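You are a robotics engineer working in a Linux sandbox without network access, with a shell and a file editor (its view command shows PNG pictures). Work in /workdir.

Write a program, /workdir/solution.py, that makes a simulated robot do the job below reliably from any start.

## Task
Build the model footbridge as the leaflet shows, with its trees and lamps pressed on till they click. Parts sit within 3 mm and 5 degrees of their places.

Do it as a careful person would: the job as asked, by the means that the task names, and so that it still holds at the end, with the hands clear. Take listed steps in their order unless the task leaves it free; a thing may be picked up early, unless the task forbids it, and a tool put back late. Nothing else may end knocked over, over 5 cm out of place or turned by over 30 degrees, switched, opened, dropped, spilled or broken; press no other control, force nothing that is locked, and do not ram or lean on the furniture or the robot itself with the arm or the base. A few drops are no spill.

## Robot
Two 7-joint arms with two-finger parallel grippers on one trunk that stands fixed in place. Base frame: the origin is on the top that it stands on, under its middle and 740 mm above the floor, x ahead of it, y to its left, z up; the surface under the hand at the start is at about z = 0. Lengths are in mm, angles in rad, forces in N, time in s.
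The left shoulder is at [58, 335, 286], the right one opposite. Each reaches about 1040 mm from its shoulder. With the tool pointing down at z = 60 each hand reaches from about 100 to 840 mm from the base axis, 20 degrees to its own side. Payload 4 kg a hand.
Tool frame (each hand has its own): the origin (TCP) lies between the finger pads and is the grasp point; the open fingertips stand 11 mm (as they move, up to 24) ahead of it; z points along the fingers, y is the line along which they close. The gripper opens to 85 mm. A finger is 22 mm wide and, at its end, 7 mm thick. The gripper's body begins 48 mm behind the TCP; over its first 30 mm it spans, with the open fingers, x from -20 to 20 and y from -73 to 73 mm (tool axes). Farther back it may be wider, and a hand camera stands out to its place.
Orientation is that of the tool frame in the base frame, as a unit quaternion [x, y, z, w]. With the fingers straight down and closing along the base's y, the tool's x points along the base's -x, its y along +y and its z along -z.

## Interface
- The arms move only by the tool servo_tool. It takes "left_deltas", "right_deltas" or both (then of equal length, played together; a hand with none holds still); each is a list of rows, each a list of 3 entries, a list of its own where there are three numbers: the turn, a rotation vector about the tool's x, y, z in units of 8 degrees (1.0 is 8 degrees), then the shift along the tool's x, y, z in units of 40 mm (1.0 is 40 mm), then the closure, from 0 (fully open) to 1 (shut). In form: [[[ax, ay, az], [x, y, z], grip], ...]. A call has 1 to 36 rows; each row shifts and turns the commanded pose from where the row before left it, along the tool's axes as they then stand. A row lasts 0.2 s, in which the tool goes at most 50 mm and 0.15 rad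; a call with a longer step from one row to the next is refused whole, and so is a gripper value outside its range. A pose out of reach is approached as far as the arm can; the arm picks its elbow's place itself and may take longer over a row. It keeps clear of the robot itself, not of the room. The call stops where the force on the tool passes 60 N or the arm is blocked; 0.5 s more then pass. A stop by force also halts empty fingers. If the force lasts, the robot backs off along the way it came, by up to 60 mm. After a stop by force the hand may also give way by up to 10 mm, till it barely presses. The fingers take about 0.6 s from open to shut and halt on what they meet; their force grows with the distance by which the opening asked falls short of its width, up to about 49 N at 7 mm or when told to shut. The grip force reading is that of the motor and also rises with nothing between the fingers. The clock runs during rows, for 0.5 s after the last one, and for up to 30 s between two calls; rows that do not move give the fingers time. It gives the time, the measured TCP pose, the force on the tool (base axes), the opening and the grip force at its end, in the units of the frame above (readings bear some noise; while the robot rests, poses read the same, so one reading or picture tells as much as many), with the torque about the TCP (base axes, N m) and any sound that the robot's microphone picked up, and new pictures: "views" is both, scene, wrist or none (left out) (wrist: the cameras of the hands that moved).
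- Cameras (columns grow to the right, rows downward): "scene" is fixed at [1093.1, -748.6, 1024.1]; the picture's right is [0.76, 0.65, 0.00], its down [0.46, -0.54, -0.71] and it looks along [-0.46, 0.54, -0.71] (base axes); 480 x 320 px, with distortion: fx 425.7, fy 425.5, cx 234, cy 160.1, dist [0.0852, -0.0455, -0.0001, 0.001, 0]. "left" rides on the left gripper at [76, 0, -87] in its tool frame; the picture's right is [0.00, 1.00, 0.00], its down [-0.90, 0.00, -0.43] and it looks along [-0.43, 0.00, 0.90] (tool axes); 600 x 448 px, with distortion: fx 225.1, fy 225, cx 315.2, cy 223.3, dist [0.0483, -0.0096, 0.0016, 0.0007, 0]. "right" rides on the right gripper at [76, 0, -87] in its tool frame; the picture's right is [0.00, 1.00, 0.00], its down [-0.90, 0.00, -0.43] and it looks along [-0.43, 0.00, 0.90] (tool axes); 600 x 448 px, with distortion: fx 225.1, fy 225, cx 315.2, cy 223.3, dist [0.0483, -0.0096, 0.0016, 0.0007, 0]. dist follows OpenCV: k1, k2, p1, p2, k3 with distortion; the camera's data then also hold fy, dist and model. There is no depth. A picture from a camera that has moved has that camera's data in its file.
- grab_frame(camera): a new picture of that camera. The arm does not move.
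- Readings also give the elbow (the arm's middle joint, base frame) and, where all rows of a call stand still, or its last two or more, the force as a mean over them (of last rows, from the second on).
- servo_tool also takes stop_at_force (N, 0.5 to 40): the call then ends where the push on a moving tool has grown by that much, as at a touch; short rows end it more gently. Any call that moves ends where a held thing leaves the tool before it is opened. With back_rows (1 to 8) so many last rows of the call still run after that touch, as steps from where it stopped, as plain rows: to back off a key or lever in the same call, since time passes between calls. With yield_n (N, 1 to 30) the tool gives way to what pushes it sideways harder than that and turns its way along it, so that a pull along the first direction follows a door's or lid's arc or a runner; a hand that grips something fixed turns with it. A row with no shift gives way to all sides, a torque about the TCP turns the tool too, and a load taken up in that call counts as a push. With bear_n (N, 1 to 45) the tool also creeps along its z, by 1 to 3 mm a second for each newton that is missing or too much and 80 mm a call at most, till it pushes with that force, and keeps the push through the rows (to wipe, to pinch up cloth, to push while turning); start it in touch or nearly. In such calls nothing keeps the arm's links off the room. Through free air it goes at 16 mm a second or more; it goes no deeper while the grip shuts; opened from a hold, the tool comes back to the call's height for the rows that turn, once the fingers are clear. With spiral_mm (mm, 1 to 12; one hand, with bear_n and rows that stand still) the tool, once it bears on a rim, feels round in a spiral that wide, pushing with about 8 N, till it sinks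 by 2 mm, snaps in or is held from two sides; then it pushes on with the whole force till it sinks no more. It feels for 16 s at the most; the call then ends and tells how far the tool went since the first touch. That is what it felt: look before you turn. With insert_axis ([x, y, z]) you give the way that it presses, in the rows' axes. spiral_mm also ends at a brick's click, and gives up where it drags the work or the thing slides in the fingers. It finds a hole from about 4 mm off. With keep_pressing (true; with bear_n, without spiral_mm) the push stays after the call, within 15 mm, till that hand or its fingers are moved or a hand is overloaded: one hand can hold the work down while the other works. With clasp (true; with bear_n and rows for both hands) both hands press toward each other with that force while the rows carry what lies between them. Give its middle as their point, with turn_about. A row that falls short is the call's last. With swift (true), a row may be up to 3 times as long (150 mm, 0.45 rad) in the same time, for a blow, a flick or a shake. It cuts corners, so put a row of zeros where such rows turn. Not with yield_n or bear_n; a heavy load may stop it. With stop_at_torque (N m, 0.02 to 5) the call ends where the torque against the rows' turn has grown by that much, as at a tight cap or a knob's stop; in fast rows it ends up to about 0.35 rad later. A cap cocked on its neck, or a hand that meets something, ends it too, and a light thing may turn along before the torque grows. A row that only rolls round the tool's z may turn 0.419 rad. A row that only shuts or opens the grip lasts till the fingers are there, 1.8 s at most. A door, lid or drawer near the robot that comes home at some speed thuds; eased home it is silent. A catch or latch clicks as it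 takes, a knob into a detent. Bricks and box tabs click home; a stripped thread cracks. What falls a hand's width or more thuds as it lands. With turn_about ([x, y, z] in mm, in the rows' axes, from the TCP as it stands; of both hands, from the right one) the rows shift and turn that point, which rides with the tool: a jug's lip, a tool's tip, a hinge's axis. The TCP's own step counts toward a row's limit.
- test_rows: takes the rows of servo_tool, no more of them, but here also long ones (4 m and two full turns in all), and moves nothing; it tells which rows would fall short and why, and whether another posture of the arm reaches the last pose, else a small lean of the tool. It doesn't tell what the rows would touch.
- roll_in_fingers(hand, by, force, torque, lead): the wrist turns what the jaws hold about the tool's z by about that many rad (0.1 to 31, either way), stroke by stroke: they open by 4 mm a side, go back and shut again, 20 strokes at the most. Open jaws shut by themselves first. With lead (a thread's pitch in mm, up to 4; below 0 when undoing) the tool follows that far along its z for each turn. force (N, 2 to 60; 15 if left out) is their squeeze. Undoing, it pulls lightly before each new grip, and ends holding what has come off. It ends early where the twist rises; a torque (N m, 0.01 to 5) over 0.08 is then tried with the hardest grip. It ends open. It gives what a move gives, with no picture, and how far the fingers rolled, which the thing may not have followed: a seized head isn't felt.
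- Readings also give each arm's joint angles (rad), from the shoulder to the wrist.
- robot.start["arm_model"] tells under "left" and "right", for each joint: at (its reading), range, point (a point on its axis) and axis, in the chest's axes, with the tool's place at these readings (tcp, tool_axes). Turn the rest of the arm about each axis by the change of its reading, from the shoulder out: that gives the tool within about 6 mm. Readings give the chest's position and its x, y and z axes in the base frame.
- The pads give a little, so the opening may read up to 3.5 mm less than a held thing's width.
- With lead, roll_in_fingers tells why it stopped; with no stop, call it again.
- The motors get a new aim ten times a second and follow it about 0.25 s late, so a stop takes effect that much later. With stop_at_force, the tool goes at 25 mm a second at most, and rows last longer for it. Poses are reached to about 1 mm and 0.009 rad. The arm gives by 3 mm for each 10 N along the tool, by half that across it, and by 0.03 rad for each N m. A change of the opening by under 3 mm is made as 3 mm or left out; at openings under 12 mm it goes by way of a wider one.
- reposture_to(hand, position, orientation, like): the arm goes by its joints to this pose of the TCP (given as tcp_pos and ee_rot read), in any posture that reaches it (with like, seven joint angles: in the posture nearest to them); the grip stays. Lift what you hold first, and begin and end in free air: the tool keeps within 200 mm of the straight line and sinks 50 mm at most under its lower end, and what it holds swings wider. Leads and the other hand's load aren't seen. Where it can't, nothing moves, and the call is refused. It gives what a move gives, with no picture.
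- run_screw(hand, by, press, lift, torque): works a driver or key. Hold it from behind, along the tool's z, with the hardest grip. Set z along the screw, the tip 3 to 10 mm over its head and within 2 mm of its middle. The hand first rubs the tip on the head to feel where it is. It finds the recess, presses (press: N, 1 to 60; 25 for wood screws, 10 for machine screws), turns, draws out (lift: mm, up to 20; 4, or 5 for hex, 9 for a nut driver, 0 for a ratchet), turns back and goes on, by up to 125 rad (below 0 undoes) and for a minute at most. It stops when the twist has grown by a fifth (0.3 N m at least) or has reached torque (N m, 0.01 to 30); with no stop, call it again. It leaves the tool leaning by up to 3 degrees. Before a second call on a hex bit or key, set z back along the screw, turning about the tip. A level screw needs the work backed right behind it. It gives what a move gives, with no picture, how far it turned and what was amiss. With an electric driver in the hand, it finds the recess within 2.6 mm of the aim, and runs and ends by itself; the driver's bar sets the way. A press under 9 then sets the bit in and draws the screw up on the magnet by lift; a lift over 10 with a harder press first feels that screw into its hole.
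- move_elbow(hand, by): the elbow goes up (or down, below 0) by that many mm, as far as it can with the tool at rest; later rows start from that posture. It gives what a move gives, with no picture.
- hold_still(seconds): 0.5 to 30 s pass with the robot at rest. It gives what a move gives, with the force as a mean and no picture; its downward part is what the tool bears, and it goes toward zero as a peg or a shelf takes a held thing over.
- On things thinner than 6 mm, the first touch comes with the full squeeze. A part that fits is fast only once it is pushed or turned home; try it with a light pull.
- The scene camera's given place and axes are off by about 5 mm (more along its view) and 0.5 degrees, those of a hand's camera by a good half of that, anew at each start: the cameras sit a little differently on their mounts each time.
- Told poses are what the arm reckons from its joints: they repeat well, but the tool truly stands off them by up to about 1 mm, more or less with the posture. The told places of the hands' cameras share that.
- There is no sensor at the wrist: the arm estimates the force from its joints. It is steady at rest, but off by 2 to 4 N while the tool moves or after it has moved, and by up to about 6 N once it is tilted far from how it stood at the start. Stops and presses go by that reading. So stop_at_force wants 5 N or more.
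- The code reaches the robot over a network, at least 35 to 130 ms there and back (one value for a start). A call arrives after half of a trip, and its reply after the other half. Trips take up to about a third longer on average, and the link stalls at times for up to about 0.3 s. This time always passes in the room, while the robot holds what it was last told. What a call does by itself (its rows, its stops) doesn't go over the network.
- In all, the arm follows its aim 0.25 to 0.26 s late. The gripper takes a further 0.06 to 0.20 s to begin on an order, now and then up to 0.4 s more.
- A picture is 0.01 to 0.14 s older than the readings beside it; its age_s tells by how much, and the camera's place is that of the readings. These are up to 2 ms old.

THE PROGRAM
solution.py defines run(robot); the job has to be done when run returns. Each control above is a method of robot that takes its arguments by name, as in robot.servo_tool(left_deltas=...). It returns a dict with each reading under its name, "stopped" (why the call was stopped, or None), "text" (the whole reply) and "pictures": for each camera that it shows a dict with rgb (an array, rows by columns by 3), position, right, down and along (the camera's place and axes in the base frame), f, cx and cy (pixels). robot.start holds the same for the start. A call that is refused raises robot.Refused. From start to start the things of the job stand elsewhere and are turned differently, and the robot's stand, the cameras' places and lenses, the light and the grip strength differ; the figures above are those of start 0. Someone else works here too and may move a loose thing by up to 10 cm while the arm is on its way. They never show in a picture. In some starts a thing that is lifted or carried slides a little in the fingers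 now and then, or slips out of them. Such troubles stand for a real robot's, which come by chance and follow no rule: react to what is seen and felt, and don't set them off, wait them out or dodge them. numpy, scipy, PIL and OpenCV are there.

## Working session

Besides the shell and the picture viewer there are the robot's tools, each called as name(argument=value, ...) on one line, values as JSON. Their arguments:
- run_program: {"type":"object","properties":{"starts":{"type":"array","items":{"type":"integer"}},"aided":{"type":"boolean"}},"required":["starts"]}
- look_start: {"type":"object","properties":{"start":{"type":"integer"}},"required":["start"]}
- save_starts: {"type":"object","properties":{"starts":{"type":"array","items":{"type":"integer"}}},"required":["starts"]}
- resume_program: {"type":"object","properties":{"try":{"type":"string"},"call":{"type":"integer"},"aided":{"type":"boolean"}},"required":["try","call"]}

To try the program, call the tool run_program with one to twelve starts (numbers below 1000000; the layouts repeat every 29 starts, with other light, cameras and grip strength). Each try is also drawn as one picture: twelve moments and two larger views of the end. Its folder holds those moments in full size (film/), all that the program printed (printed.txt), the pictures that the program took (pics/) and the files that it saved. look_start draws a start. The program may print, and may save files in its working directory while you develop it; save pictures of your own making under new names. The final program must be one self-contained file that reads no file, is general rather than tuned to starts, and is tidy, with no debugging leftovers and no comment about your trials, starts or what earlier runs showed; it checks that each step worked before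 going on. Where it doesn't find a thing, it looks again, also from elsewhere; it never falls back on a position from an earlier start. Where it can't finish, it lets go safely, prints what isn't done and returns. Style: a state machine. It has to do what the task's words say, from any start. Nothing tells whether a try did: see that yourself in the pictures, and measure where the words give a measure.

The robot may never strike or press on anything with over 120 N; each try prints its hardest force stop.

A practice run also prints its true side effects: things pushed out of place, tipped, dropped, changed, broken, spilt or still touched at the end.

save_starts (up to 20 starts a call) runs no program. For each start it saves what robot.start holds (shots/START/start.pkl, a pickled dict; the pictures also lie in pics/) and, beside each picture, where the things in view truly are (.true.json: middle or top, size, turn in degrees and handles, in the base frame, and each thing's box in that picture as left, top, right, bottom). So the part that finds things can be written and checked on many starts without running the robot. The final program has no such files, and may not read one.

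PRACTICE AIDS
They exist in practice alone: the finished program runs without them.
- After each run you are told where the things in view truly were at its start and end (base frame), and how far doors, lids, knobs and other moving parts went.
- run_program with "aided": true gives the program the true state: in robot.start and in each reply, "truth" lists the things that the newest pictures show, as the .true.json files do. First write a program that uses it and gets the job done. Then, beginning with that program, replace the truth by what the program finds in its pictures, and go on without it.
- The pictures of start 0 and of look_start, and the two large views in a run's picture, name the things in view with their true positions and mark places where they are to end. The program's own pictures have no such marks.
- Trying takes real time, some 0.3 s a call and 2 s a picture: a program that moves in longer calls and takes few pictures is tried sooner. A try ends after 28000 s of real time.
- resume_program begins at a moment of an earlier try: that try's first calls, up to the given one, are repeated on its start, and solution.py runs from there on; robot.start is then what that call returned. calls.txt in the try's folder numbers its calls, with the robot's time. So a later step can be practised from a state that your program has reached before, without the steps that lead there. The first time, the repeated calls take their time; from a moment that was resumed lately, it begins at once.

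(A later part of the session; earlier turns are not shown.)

View /workdir/pics/a.png

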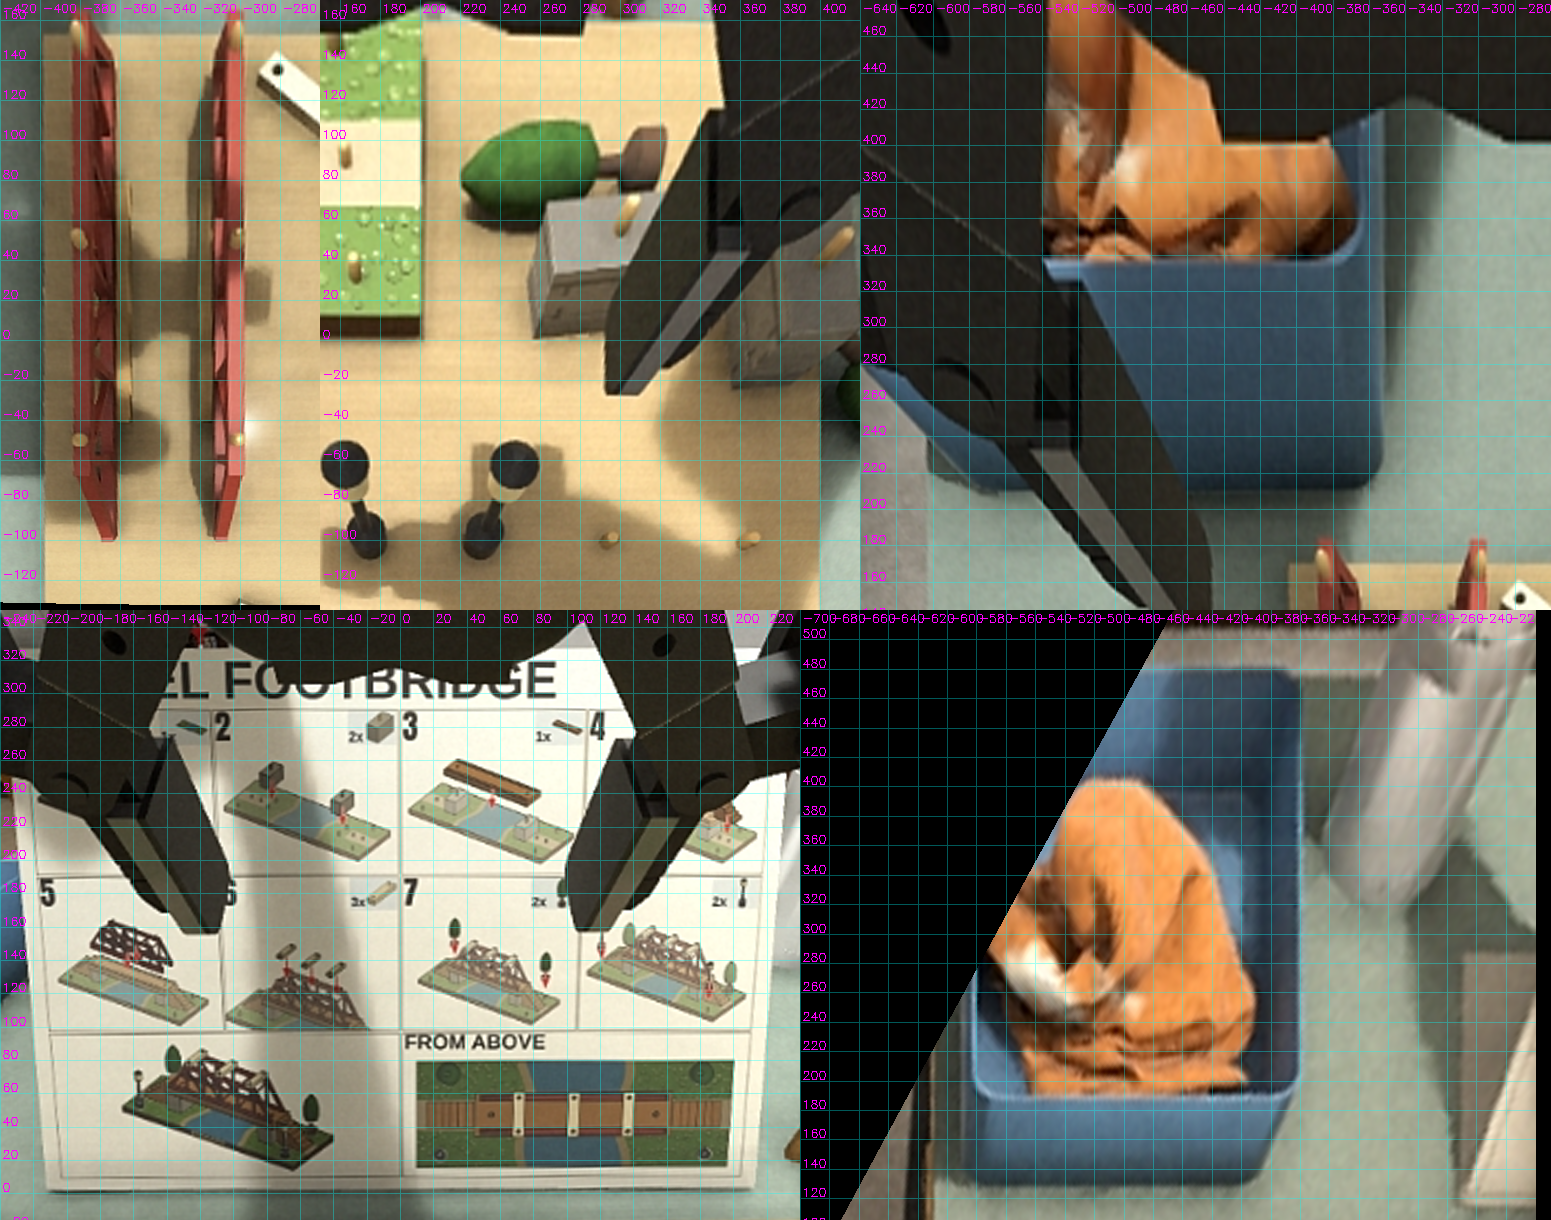

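View /workdir/pics/b.png

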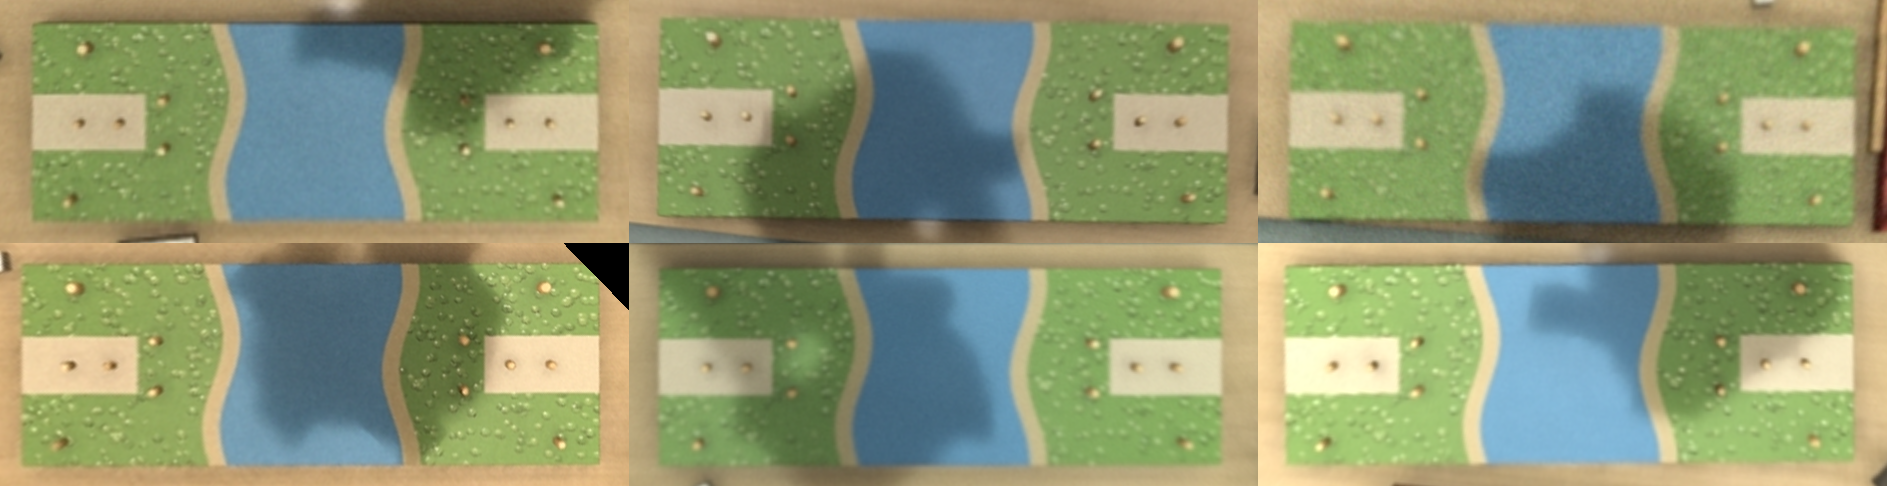

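```bash
cd /workdir && ls -la . src dev runs shots | head -120 && cat src/a_geom.py
```

```text
.:
total 48
drwxr-xr-x  8 agent agent 4096 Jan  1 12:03 .
drwxr-xr-x 22 root  root  4096 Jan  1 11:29 ..
drwxr-xr-x  2 agent agent 4096 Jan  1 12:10 dev
drwxr-xr-x  2 agent agent 4096 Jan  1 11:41 pics
drwxr-xr-x  4 agent agent 4096 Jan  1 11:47 runs
drwxr-xr-x 30 agent agent 4096 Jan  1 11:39 shots
-rw-r--r--  1 agent agent 5116 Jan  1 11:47 solution.py
drwxr-xr-x  2 agent agent 4096 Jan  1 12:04 src
drwxr-xr-x  3 agent agent 4096 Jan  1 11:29 start0
-rw-r--r--  1 agent agent  642 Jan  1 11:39 summ.py
-rw-r--r--  1 agent agent  550 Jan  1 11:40 summ2.py

dev:
total 56
drwxr-xr-x 2 agent agent 4096 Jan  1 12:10 .
drwxr-xr-x 8 agent agent 4096 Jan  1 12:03 ..
-rw-r--r-- 1 agent agent  839 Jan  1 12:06 ba.py
-rw-r--r-- 1 agent agent 1179 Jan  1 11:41 e1.py
-rw-r--r-- 1 agent agent 3005 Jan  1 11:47 e2.py
-rw-r--r-- 1 agent agent 2111 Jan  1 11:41 lib0.py
-rw-r--r-- 1 agent agent 2339 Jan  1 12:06 m1.py
-rw-r--r-- 1 agent agent  578 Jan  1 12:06 m2.py
-rw-r--r-- 1 agent agent  824 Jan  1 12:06 m3.py
-rw-r--r-- 1 agent agent 3577 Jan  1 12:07 m4.py
-rw-r--r-- 1 agent agent 1765 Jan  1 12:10 m5.py
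-rw-r--r-- 1 agent agent 2851 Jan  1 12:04 meas.py
-rw-r--r-- 1 agent agent  804 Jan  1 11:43 mont.py
-rw-r--r-- 1 agent agent  457 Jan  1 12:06 mount0.pkl

runs:
total 16
drwxr-xr-x 4 agent agent 4096 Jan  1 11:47 .
drwxr-xr-x 8 agent agent 4096 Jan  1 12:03 ..
drwxr-xr-x 4 agent agent 4096 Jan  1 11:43 003_start0
drwxr-xr-x 4 agent agent 4096 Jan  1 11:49 004_start0

shots:
total 120
drwxr-xr-x 30 agent agent 4096 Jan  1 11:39 .
drwxr-xr-x  8 agent agent 4096 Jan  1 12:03 ..
drwxr-xr-x  3 agent agent 4096 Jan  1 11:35 0
drwxr-xr-x  3 agent agent 4096 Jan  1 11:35 1
drwxr-xr-x  3 agent agent 4096 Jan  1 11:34 10
drwxr-xr-x  3 agent agent 4096 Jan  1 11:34 11
drwxr-xr-x  3 agent agent 4096 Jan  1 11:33 12
drwxr-xr-x  3 agent agent 4096 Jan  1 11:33 13
drwxr-xr-x  3 agent agent 4096 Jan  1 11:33 15
drwxr-xr-x  3 agent agent 4096 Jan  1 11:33 16
drwxr-xr-x  3 agent agent 4096 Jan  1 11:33 17
drwxr-xr-x  3 agent agent 4096 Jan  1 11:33 18
drwxr-xr-x  3 agent agent 4096 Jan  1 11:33 19
drwxr-xr-x  3 agent agent 4096 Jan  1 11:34 2
drwxr-xr-x  3 agent agent 4096 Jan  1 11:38 20
drwxr-xr-x  3 agent agent 4096 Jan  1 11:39 22
drwxr-xr-x  3 agent agent 4096 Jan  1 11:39 23
drwxr-xr-x  3 agent agent 4096 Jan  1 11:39 24
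drwxr-xr-x  3 agent agent 4096 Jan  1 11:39 25
drwxr-xr-x  3 agent agent 4096 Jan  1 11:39 26
drwxr-xr-x  3 agent agent 4096 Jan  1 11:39 27
drwxr-xr-x  3 agent agent 4096 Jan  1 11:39 28
drwxr-xr-x  3 agent agent 4096 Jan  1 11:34 3
drwxr-xr-x  3 agent agent 4096 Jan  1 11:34 4
drwxr-xr-x  3 agent agent 4096 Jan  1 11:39 43
drwxr-xr-x  3 agent agent 4096 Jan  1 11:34 5
drwxr-xr-x  3 agent agent 4096 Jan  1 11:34 6
drwxr-xr-x  3 agent agent 4096 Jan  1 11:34 7
drwxr-xr-x  3 agent agent 4096 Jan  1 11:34 8
drwxr-xr-x  3 agent agent 4096 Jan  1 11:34 9

src:
total 36
drwxr-xr-x 2 agent agent 4096 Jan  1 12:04 .
drwxr-xr-x 8 agent agent 4096 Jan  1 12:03 ..
-rw-r--r-- 1 agent agent 8667 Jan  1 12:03 a_geom.py
-rw-r--r-- 1 agent agent 1972 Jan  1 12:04 b_kit.py
-rw-r--r-- 1 agent agent 9633 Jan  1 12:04 c_view.py
import itertools
from functools import lru_cache

import cv2
import numpy as np
from scipy.spatial import ConvexHull
from scipy.spatial.transform import Rotation

X, Y, Z = np.eye(3)


# ---------------------------------------------------------------- rigid motions (4 x 4, mm)

def frame(rotation=None, place=(0, 0, 0)):
    pose = np.eye(4)
    if rotation is not None:
        pose[:3, :3] = rotation
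    pose[:3, 3] = place
    return pose


def shift(*place):
    return frame(None, place if len(place) == 3 else place[0])


def turn(axis, degrees):
    return frame(Rotation.from_rotvec(np.radians(degrees) * np.asarray(axis, float)).as_matrix())


def twist(vector):
    """The motion made of a rotation vector and a shift."""
    return frame(cv2.Rodrigues(np.array(vector[:3], float))[0], vector[3:])


def rotvec(rotation):
    return Rotation.from_matrix(rotation[:3, :3]).as_rotvec()


def inverse(pose):
    return frame(pose[:3, :3].T, -pose[:3, :3].T @ pose[:3, 3])


def carry(pose, points):
    return np.asarray(points, float) @ pose[:3, :3].T + pose[:3, 3]


def unit(vector):
    vector = np.asarray(vector, float)
    return vector / np.maximum(np.linalg.norm(vector, axis=-1, keepdims=True), 1e-9)


def angle_between(a, b):
    return float(np.degrees(np.arccos(np.clip(unit(a) @ unit(b), -1, 1))))


def heading(vector):
    return float(np.degrees(np.arctan2(vector[1], vector[0])))


def apart(a, b):
    """Distance (mm) and angle (degrees) between two poses."""
    cosine = (np.sum(a[:3, :3] * b[:3, :3]) - 1) / 2
    return float(np.linalg.norm(a[:3, 3] - b[:3, 3])), float(np.degrees(np.arccos(np.clip(cosine, -1, 1))))


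def aligning(a, b):
    """The smallest turn that takes direction a to direction b."""
    axis = np.cross(unit(a), unit(b))
    if np.linalg.norm(axis) < 1e-6:
        axis = np.cross(a, X if abs(unit(a)[0]) < 0.9 else Y)
    return turn(unit(axis), angle_between(a, b))


def turned_in_place(pose, rotation):
    return frame(rotation[:3, :3] @ pose[:3, :3], pose[:3, 3])


# ---------------------------------------------------------------- shapes

class Piece:
    """A convex body."""

    def __init__(self, corners, coloured=True):
        corners = np.asarray(corners, float)
        hull = ConvexHull(corners)
        planes = np.unique(np.round(hull.equations, 5), axis=0)
        self.corners = corners[hull.vertices]
        self.normals, self.offsets = planes[:, :3], planes[:, 3]
        self.middle = (corners.min(0) + corners.max(0)) / 2
        self.radius = np.linalg.norm(corners - self.middle, axis=1).max()
        self.coloured = coloured

    def distance(self, points):
        """Distance to the farthest face plane: below zero inside."""
        return (points @ self.normals.T + self.offsets).max(1)

    def hides(self, points, eye, grown):
        """Whether the piece, grown by a margin, lies between each point and the eye."""
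        start = points @ self.normals.T + self.offsets - grown
        rate = self.normals @ eye + self.offsets - grown - start
        rate[np.abs(rate) < 1e-9] = 1e-9
        crossing = -start / rate
        enter = np.where(rate < 0, crossing, 0).max(1)
        leave = np.where(rate > 0, crossing, 1).min(1)
        return enter < leave


class Shape:
    """A union of convex pieces, with samples of the edges that show in a picture."""

    def __init__(self, step=2.0):
        self.step = step
        self.pieces, self.creases, self.lines, self.rings = [], [], [], []

    def samples(self, a, b):
        count = max(1, int(round(np.linalg.norm(b - a) / self.step)))
        points = a + np.outer((np.arange(count) + 0.5) / count, b - a)
        return np.hstack([points, np.tile(unit(b - a), (count, 1))])

    def prism(self, outline, y0, y1, edges=True, coloured=True):
        """A convex outline in x and z, drawn out along y."""
        near = np.array([[x, y0, z] for x, z in outline], float)
        far = near + (y1 - y0) * Y
        self.pieces.append(Piece(np.vstack([near, far]), coloured))
        if edges:
            for i in range(len(near)):
                self.creases += [self.samples(near[i - 1], near[i]), self.samples(far[i - 1], far[i]),
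                                 self.samples(near[i], far[i])]
        return self

    def box(self, x0, x1, y0, y1, z0, z1, edges=True, coloured=True):
        return self.prism([(x0, z0), (x1, z0), (x1, z1), (x0, z1)], y0, y1, edges, coloured)

    def bar(self, a, b, breadth, thickness):
        """A strut between two points in x and z."""
        a, b = np.array(a, float), np.array(b, float)
        side = unit([a[1] - b[1], b[0] - a[0]]) * breadth / 2
        return self.prism([a - side, b - side, b + side, a + side], -thickness / 2, thickness / 2)

    def lathe(self, profile, x=0.0, y=0.0, rims=(), coloured=True, sides=12):
        """A convex body of revolution about an upright axis; the profile lists (radius, z)."""
        angles = np.arange(sides) * 2 * np.pi / sides
        self.pieces.append(Piece([[x + r * np.cos(a), y + r * np.sin(a), z] for r, z in profile for a in angles],
                                 coloured))
        for (r0, z0), (r1, z1) in zip(profile, profile[1:]):
            count = max(1, int(round(np.hypot(r1 - r0, z1 - z0) / min(self.step, 1.5))))
            outward, upward = unit([z1 - z0, r0 - r1])
            for t in (np.arange(count) + 0.5) / count:
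                self.rings.append([x, y, z0 + t * (z1 - z0), r0 + t * (r1 - r0), outward, upward])
        for i in rims:
            self.circle(x, y, profile[i][1], profile[i][0])
        return self

    def circle(self, x, y, z, radius):
        count = max(12, int(2 * np.pi * radius / min(self.step, 1.2)))
        angles = np.arange(count) * 2 * np.pi / count
        cos, sin, zero = np.cos(angles), np.sin(angles), np.zeros(count)
        self.lines.append(np.stack([x + radius * cos, y + radius * sin, z + zero, -sin, cos, zero], 1))
        return self

    def paint(self, corners):
        corners = np.array(corners, float)
        self.lines += [self.samples(a, b) for a, b in zip(corners, corners[1:])]
        return self

    def finish(self):
        """Drops the seams between pieces and gathers the samples."""
        edges = list(self.lines)
        if self.creases:
            creases = np.vstack(self.creases)
            points, along = creases[:, :3], creases[:, 3:]
            first = unit(np.cross(along, [0.31, 0.57, 0.76]))
            second = np.cross(along, first)
            filled = sum(self.distance(points + 0.1 * (np.cos(a) * first + np.sin(a) * second)) < 0
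                         for a in np.arange(16) * np.pi / 8 + 0.05)
            edges.append(creases[(filled < 7) | ((filled > 9) & (filled < 14))])
        edges = np.vstack(edges) if edges else np.zeros((0, 6))
        self.edges = edges[self.distance(edges[:, :3]) > -0.1]
        self.rings = np.array(self.rings).reshape(-1, 6)
        self.corners = np.vstack([piece.corners for piece in self.pieces])
        self.middle = (self.corners.min(0) + self.corners.max(0)) / 2
        self.radius = np.linalg.norm(self.corners - self.middle, axis=1).max()
        return self

    def distance(self, points):
        return np.min([piece.distance(points) for piece in self.pieces], axis=0)

    def hides(self, points, eye, grown):
        hidden = np.zeros(len(points), bool)
        rays = unit(points - eye)
        for piece in self.pieces:
            to_piece = piece.middle - eye
            near = ~hidden & (to_piece @ to_piece - (rays @ to_piece) ** 2 < (piece.radius + 2 * abs(grown)) ** 2)
            if near.any():
                hidden[near] = piece.hides(points[near], eye, grown)
        return hidden

    def outline(self, eye):
        """Points and directions of the edges and round flanks that are seen from the eye."""
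        found = [self.edges]
        if len(self.rings):
            x, y, z, radius, outward, upward = self.rings.T
            cosine = (radius * outward - upward * (eye[2] - z)) / (outward * np.hypot(eye[0] - x, eye[1] - y) + 1e-9)
            for sign in (-1, 1):
                angle = np.arctan2(eye[1] - y, eye[0] - x) + sign * np.arccos(np.clip(cosine, -1, 1))
                cos, sin = np.cos(angle), np.sin(angle)
                points = np.stack([x + radius * cos, y + radius * sin, z], 1)
                normals = np.stack([outward * cos, outward * sin, upward], 1)
                found.append(np.hstack([points, unit(np.cross(normals, points - eye))])[np.abs(cosine) < 0.98])
        found = np.vstack(found)
        found = found[~self.hides(found[:, :3], eye, -0.06)]
        return found[:, :3], found[:, 3:]
```

```bash
cd /workdir && cat src/b_kit.py src/c_view.py && cat dev/lib0.py
```

```text
# ---------------------------------------------------------------- the gripper

def fingertip(width):
    """How far the fingertips stand ahead of the TCP at an opening."""
    return -33 + np.sqrt(57.5 ** 2 - (width / 2 - 5.7) ** 2)


@lru_cache(maxsize=None)
def gripper_shape(width):
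    """The gripper in its tool frame, as it hides things from its own camera."""
    shape = Shape()
    half, tip = width / 2, fingertip(width)

    def slab(reach, outline, sign):
        shape.pieces.append(Piece([[x, sign * y, z] for x in (-reach, reach) for y, z in outline]))

    for sign in (-1, 1):
        slab(11, [(half, tip), (half + 7.5, tip), (half + 7.5, tip - 38), (half, tip - 38)], sign)
        slab(8, [(half + 7, tip - 3), (half + 13, tip - 20), (half + 15, tip - 48), (half + 2, tip - 48)], sign)
        slab(19.5, [(half + 2, tip - 39), (half + 13, tip - 39), (half + 15, tip - 46), (half + 1, tip - 46),
                    (6, -78), (20, -84)], sign)
        slab(14, [(half + 8, tip - 42), (half + 31, tip - 46), (half + 33, tip - 54), (half + 8, tip - 54)], sign)
        knuckle = 68 - 0.11 * (85 - width), -87 + 0.39 * (85 - width)
        slab(14, [(half + 19, tip - 48), (half + 32, tip - 48), knuckle, (knuckle[0], knuckle[1] - 8), (25, -90)], sign)
    shape.box(-30, 30, -25, 25, -90, -63, edges=False)
    return shape.finish()


# ---------------------------------------------------------------- the kit

def peg(shape, x, y, z, radius, height):
    return shape.lathe([(radius, z), (radius, z + height - 2.5), (radius - 1.3, z + height)], x, y, rims=(2,),
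                       coloured=False, sides=8)


def baseboard_shape():
    shape = Shape(3.0).box(-200, 200, -70, 70, 0, 12, edges=False)
    shape.paint([(-200, -70, 12), (200, -70, 12), (200, 70, 12), (-200, 70, 12), (-200, -70, 12)])
    for end in (-1, 1):
        shape.paint([(end * x, y, 12) for x, y in ((200, -20), (120, -20), (120, 20), (200, 20))])
    return shape.finish()


# ---------------------------------------------------------------- pictures

class Mount:
    """How a camera truly sits, compared with its told place."""

    def __init__(self):
        self.error = np.eye(4)


class View:
    """One picture with its camera; tool and width tell where the camera's own gripper is."""

    def __init__(self, picture, mount, tool=None, width=None):
        self.rgb = np.asarray(picture["rgb"])[:, :, :3]
        self.mount = mount
        axes = np.stack([picture["right"], picture["down"], picture["along"]], 1)
        left, _, right = np.linalg.svd(axes)
        self.told = frame(left @ right, picture["position"])
        self.focal = np.array([picture["f"], picture.get("fy", picture["f"])], float)
        self.centre = np.array([picture["cx"], picture["cy"]], float)
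        self.dist = np.array(picture.get("dist", np.zeros(5)), float)
        self.size = np.array(self.rgb.shape[1::-1])
        self.tool, self.width = tool, width
        smooth = cv2.GaussianBlur(self.rgb.astype(np.float32), (0, 0), 0.6)
        self.tone = smooth @ np.array([[0.35, 1.2, -0.5], [0.45, -1.2, -0.5], [0.2, 0, 1.0]], np.float32)
        self.cache = {}

    @property
    def camera(self):
        return self.told @ self.mount.error

    @property
    def eye(self):
        return self.camera[:3, 3]

    def project(self, points):
        """Pixels of points in the base frame, and whether each lies in the picture."""
        camera = self.camera
        local = (points - camera[:3, 3]) @ camera[:3, :3]
        flat = local[:, :2] / np.maximum(local[:, 2:], 1.0)
        far = np.sum(flat ** 2, 1)
        flat = flat / np.sqrt(np.maximum(far / 3.6, 1))[:, None]
        x, y = flat.T
        r2 = x * x + y * y
        k1, k2, p1, p2, k3 = self.dist
        radial = 1 + r2 * (k1 + r2 * (k2 + r2 * k3))
        pixels = np.stack([x * radial + 2 * p1 * x * y + p2 * (r2 + 2 * x * x),
                           y * radial + p1 * (r2 + 2 * y * y) + 2 * p2 * x * y], 1) * self.focal + self.centre
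        inside = (local[:, 2] > 10) & (far < 3.6) & np.all((pixels > 2) & (pixels < self.size - 3), 1)
        return pixels, inside

    def rays(self, pixels):
        matrix = np.array([[self.focal[0], 0, self.centre[0]], [0, self.focal[1], self.centre[1]], [0, 0, 1]])
        flat = cv2.undistortPoints(np.reshape(pixels, (-1, 1, 2)).astype(float), matrix, self.dist)[:, 0]
        return unit(np.hstack([flat, np.ones((len(flat), 1))]) @ self.camera[:3, :3].T)

    def on_level(self, pixels, height):
        rays = self.rays(pixels)
        return self.eye + rays * ((height - self.eye[2]) / np.minimum(rays[:, 2], -0.02))[:, None]

    def gradient(self, points):
        """Change of the pixel with the point, as an array of 2 x 3 matrices."""
        pixels = self.project(points)[0]
        return np.stack([(self.project(points + 0.05 * axis)[0] - pixels) / 0.05 for axis in (X, Y, Z)], 2)

    def sees(self, points, others=()):
        """Whether points show in the picture, hidden neither by the own gripper nor by other things."""
        seen = self.project(points)[1]
        screens = [(shape, pose, 0.5) for shape, pose in others]
        if self.tool is not None:
            screens.append((gripper_shape(round(self.width)), self.tool, 1.0))
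        for shape, pose, grown in screens:
            if seen.any():
                back = inverse(pose)
                seen[seen] = ~shape.hides(carry(back, points[seen]), carry(back, self.eye), grown)
        return seen


def sample(image, pixels):
    """Bilinear lookup of an array of pixels whose last axis is column and row."""
    grid = np.asarray(pixels, np.float32).reshape(-1, 2)
    count = len(grid)
    grid = np.vstack([grid, np.zeros((-count % 256 if count else 256, 2), np.float32)]).reshape(-1, 256, 2)
    values = cv2.remap(image, grid, None, cv2.INTER_LINEAR, borderMode=cv2.BORDER_REPLICATE)
    return values.reshape(-1, *image.shape[2:])[:count].reshape(np.shape(pixels)[:-1] + image.shape[2:])


def visible_edges(view, shape, pose, others=()):
    """The shape's edge samples that show in a view: points in its own frame, pixels and pixel normals."""
    points, along = shape.outline(carry(inverse(pose), view.eye))
    world = carry(pose, points)
    seen = view.sees(world, others)
    points, world, along = points[seen], world[seen], along[seen] @ pose[:3, :3].T
    pixels = view.project(world)[0]
    tangents = view.project(world + 0.1 * along)[0] - pixels
    lengthy = np.abs(np.sum(along * unit(world - view.eye), 1)) < 0.96
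    normals = unit(tangents) @ np.array([[0.0, 1.0], [-1.0, 0.0]])
    return points[lengthy], pixels[lengthy], normals[lengthy]


def scan(image, pixels, normals, reach):
    """The picture along each normal, in half pixels, smoothed along the edge."""
    steps = np.arange(-2 * reach - 2, 2 * reach + 3) / 2
    line = pixels[:, None] + steps[None, :, None] * normals[:, None]
    side = (normals @ np.array([[0.0, 1.0], [-1.0, 0.0]]))[:, None]
    return (sample(image, line - side) + sample(image, line) + sample(image, line + side)) / 3, steps


def best_peaks(strength, steps, reach):
    """Offset and height of the peak in each row that is both strong and near."""
    middle = strength[:, 1:-1]
    peak = (middle >= strength[:, :-2]) & (middle > strength[:, 2:])
    merit = np.sqrt(np.maximum(middle, 0)) * peak * np.exp(-0.5 * (steps[1:-1] / (0.8 * reach)) ** 2)
    row, best = np.arange(len(middle)), merit.argmax(1)
    before, at, after = strength[row, best], strength[row, best + 1], strength[row, best + 2]
    fine = 0.25 * (before - after) / np.minimum(before - 2 * at + after, -1e-9)
    return steps[best + 1] + np.clip(fine, -0.5, 0.5), at * (merit[row, best] > 0)


def match_edges(view, pixels, normals, reach):
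    """Offsets along the normals to the picture's edges, and a weight for each."""
    tones, steps = scan(view.tone, pixels, normals, reach)
    strength = np.linalg.norm(tones[:, 2:] - tones[:, :-2], axis=2)
    offsets, height = best_peaks(strength, steps[1:-1], reach)
    contrast = height / (tones[:, :, 0].mean(1) + 40)
    return offsets, contrast ** 2 / (contrast ** 2 + 0.05 ** 2)


class Prior:
    """What is known of a pose beforehand: spreads of turn (degrees) and shift (mm) in the given axes."""

    def __init__(self, pose, degrees, mm, axes=np.eye(3), about=(0, 0, 0)):
        self.pose, self.about = pose, np.array(about, float)
        self.scale = np.zeros((6, 6))
        self.scale[:3, :3] = axes[:3, :3].T / (np.radians(degrees) * np.ones(3))[:, None]
        self.scale[3:, 3:] = axes[:3, :3].T / (mm * np.ones(3))[:, None]

    def residual(self, pose):
        moved = carry(pose, self.about) - carry(self.pose, self.about)
        return self.scale @ np.concatenate([rotvec(pose[:3, :3] @ self.pose[:3, :3].T), moved])


def fit(views, shape, pose, prior, reaches=(4, 3, 2, 2), others=(), calibrate=False, match=None):
    """Moves a pose till the shape's edges lie on the pictures' edges; with calibrate, the mount moves too."""
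    mount = views[0].mount
    mount_scale = np.diag([1 / 0.01] * 3 + [1 / 4.0] * 3)
    for reach in reaches:
        matches = []
        for view in views:
            points, pixels, normals = visible_edges(view, shape, pose, others)
            if len(points) > 3:
                offsets, weights = (match(view, pose, pixels, normals, reach) if match
                                    else match_edges(view, pixels, normals, reach))
                pull = np.einsum("ni,nij->nj", normals, view.gradient(carry(pose, points)))
                matches.append((view, points, pixels + offsets[:, None] * normals, normals, weights, pull))
        if not matches:
            return pose
        for spread in (0.8 * reach, 0.5 * reach, 0.3 * reach, 0.25 * reach):
            pivot = carry(pose, prior.about)
            system, wanted = np.zeros((12, 12)), np.zeros(12)
            for view, points, targets, normals, weights, pull in matches:
                world = carry(pose, points)
                misses = np.sum((targets - view.project(world)[0]) * normals, 1)
                rows = np.hstack([np.cross(world - pivot, pull), pull, np.zeros((len(pull), 6))])
                if calibrate:
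                    axes = view.camera[:3, :3]
                    rows[:, 6:] = -np.hstack([np.cross(world - view.eye, pull) @ axes, pull @ axes])
                weighted = rows * (weights / (1 + (misses / spread) ** 2) ** 2)[:, None]
                system += weighted.T @ rows
                wanted += weighted.T @ misses
            system[:6, :6] += prior.scale.T @ prior.scale
            wanted[:6] -= prior.scale.T @ prior.residual(pose)
            system[6:, 6:] += mount_scale ** 2
            if calibrate:
                wanted[6:] -= mount_scale ** 2 @ np.concatenate([rotvec(mount.error), mount.error[:3, 3]])
            step = np.linalg.solve(system, wanted)
            pose = shift(pivot) @ twist(step[:6]) @ shift(-pivot) @ pose
            if calibrate:
                mount.error = mount.error @ twist(step[6:])
    return pose


def edge_support(views, shape, pose, others=()):
    """The share of the shape's visible edges that the pictures bear out, and how many samples showed."""
    total = count = 0
    for view in views:
        points, pixels, normals = visible_edges(view, shape, pose, others)
        if len(points):
            offsets, weights = match_edges(view, pixels, normals, 2)
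            total += np.sum(weights * np.exp(-0.5 * (offsets / 0.7) ** 2))
            count += len(points)
    return total / max(count, 1), count
import numpy as np, cv2, pickle, time
from scipy.spatial.transform import Rotation as Rot
np.set_printoptions(precision=2, suppress=True, linewidth=160)
DOWN=np.diag([-1.,1,-1])
def rz(a): return Rot.from_euler('z',a,degrees=True).as_matrix()
def ry(a): return Rot.from_euler('y',a,degrees=True).as_matrix()
def rx(a): return Rot.from_euler('x',a,degrees=True).as_matrix()
class B:
    def __init__(s,robot):
        s.r=robot; s.last=robot.start; s.g={'left':0.,'right':0.}; s.n=0; s.log=[]
    def pose(s,h):
        return np.array(s.last[h+'_tcp_pos'],float),Rot.from_quat(s.last[h+'_ee_rot']).as_matrix()
    def rows(s,h,way,grip=None,step=45,ang=0.14):
        p,R=s.pose(h); rows=[]; g=s.g[h] if grip is None else grip
        for P,Q in way:
            P=np.array(P,float)
            rv=Rot.from_matrix(R.T@Q).as_rotvec()
            n=max(1,int(np.ceil(max(np.linalg.norm(P-p)/step,np.linalg.norm(rv)/ang))))
            d=(P-p)/n; dR=Rot.from_rotvec(rv/n).as_matrix()
            for i in range(n):
                rows.append([list(rv/n/np.radians(8)),list(R.T@d/40),g]); R=R@dR
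            p=P
        return rows
    def go(s,h,way,grip=None,step=45,ang=0.14,views='none',**kw):
        rows=s.rows(h,way,grip,step,ang)
        if grip is not None: s.g[h]=grip
        for i in range(0,len(rows),36):
            k=dict(kw)
            if i+36>=len(rows) and views!='none': k['views']=views
            s.last=s.r.servo_tool(**{h+'_deltas':rows[i:i+36]},**k)
            if s.last['stopped']: print('STOP',s.last['stopped']); break
        p,R=s.pose(h)
        print(h,'t',s.last['t'],'at',p,'err',p-np.array(way[-1][0]),np.degrees(Rot.from_matrix(R@way[-1][1].T).as_rotvec()),'q',np.array(s.last[h+'_joint angles']),'F',s.last[h+'_ft_force'],'w',s.last[h+'_width'])
        return s.last
    def snap(s,cam,name):
        r=s.r.grab_frame(camera=cam)
        pic=r['pictures'][cam]
        d=dict(pic=pic,read={k:v for k,v in r.items() if k!='pictures'},last={k:v for k,v in s.last.items() if k not in('pictures','arm_model')})
        pickle.dump(d,open(name+'.pkl','wb'))
        return pic
```

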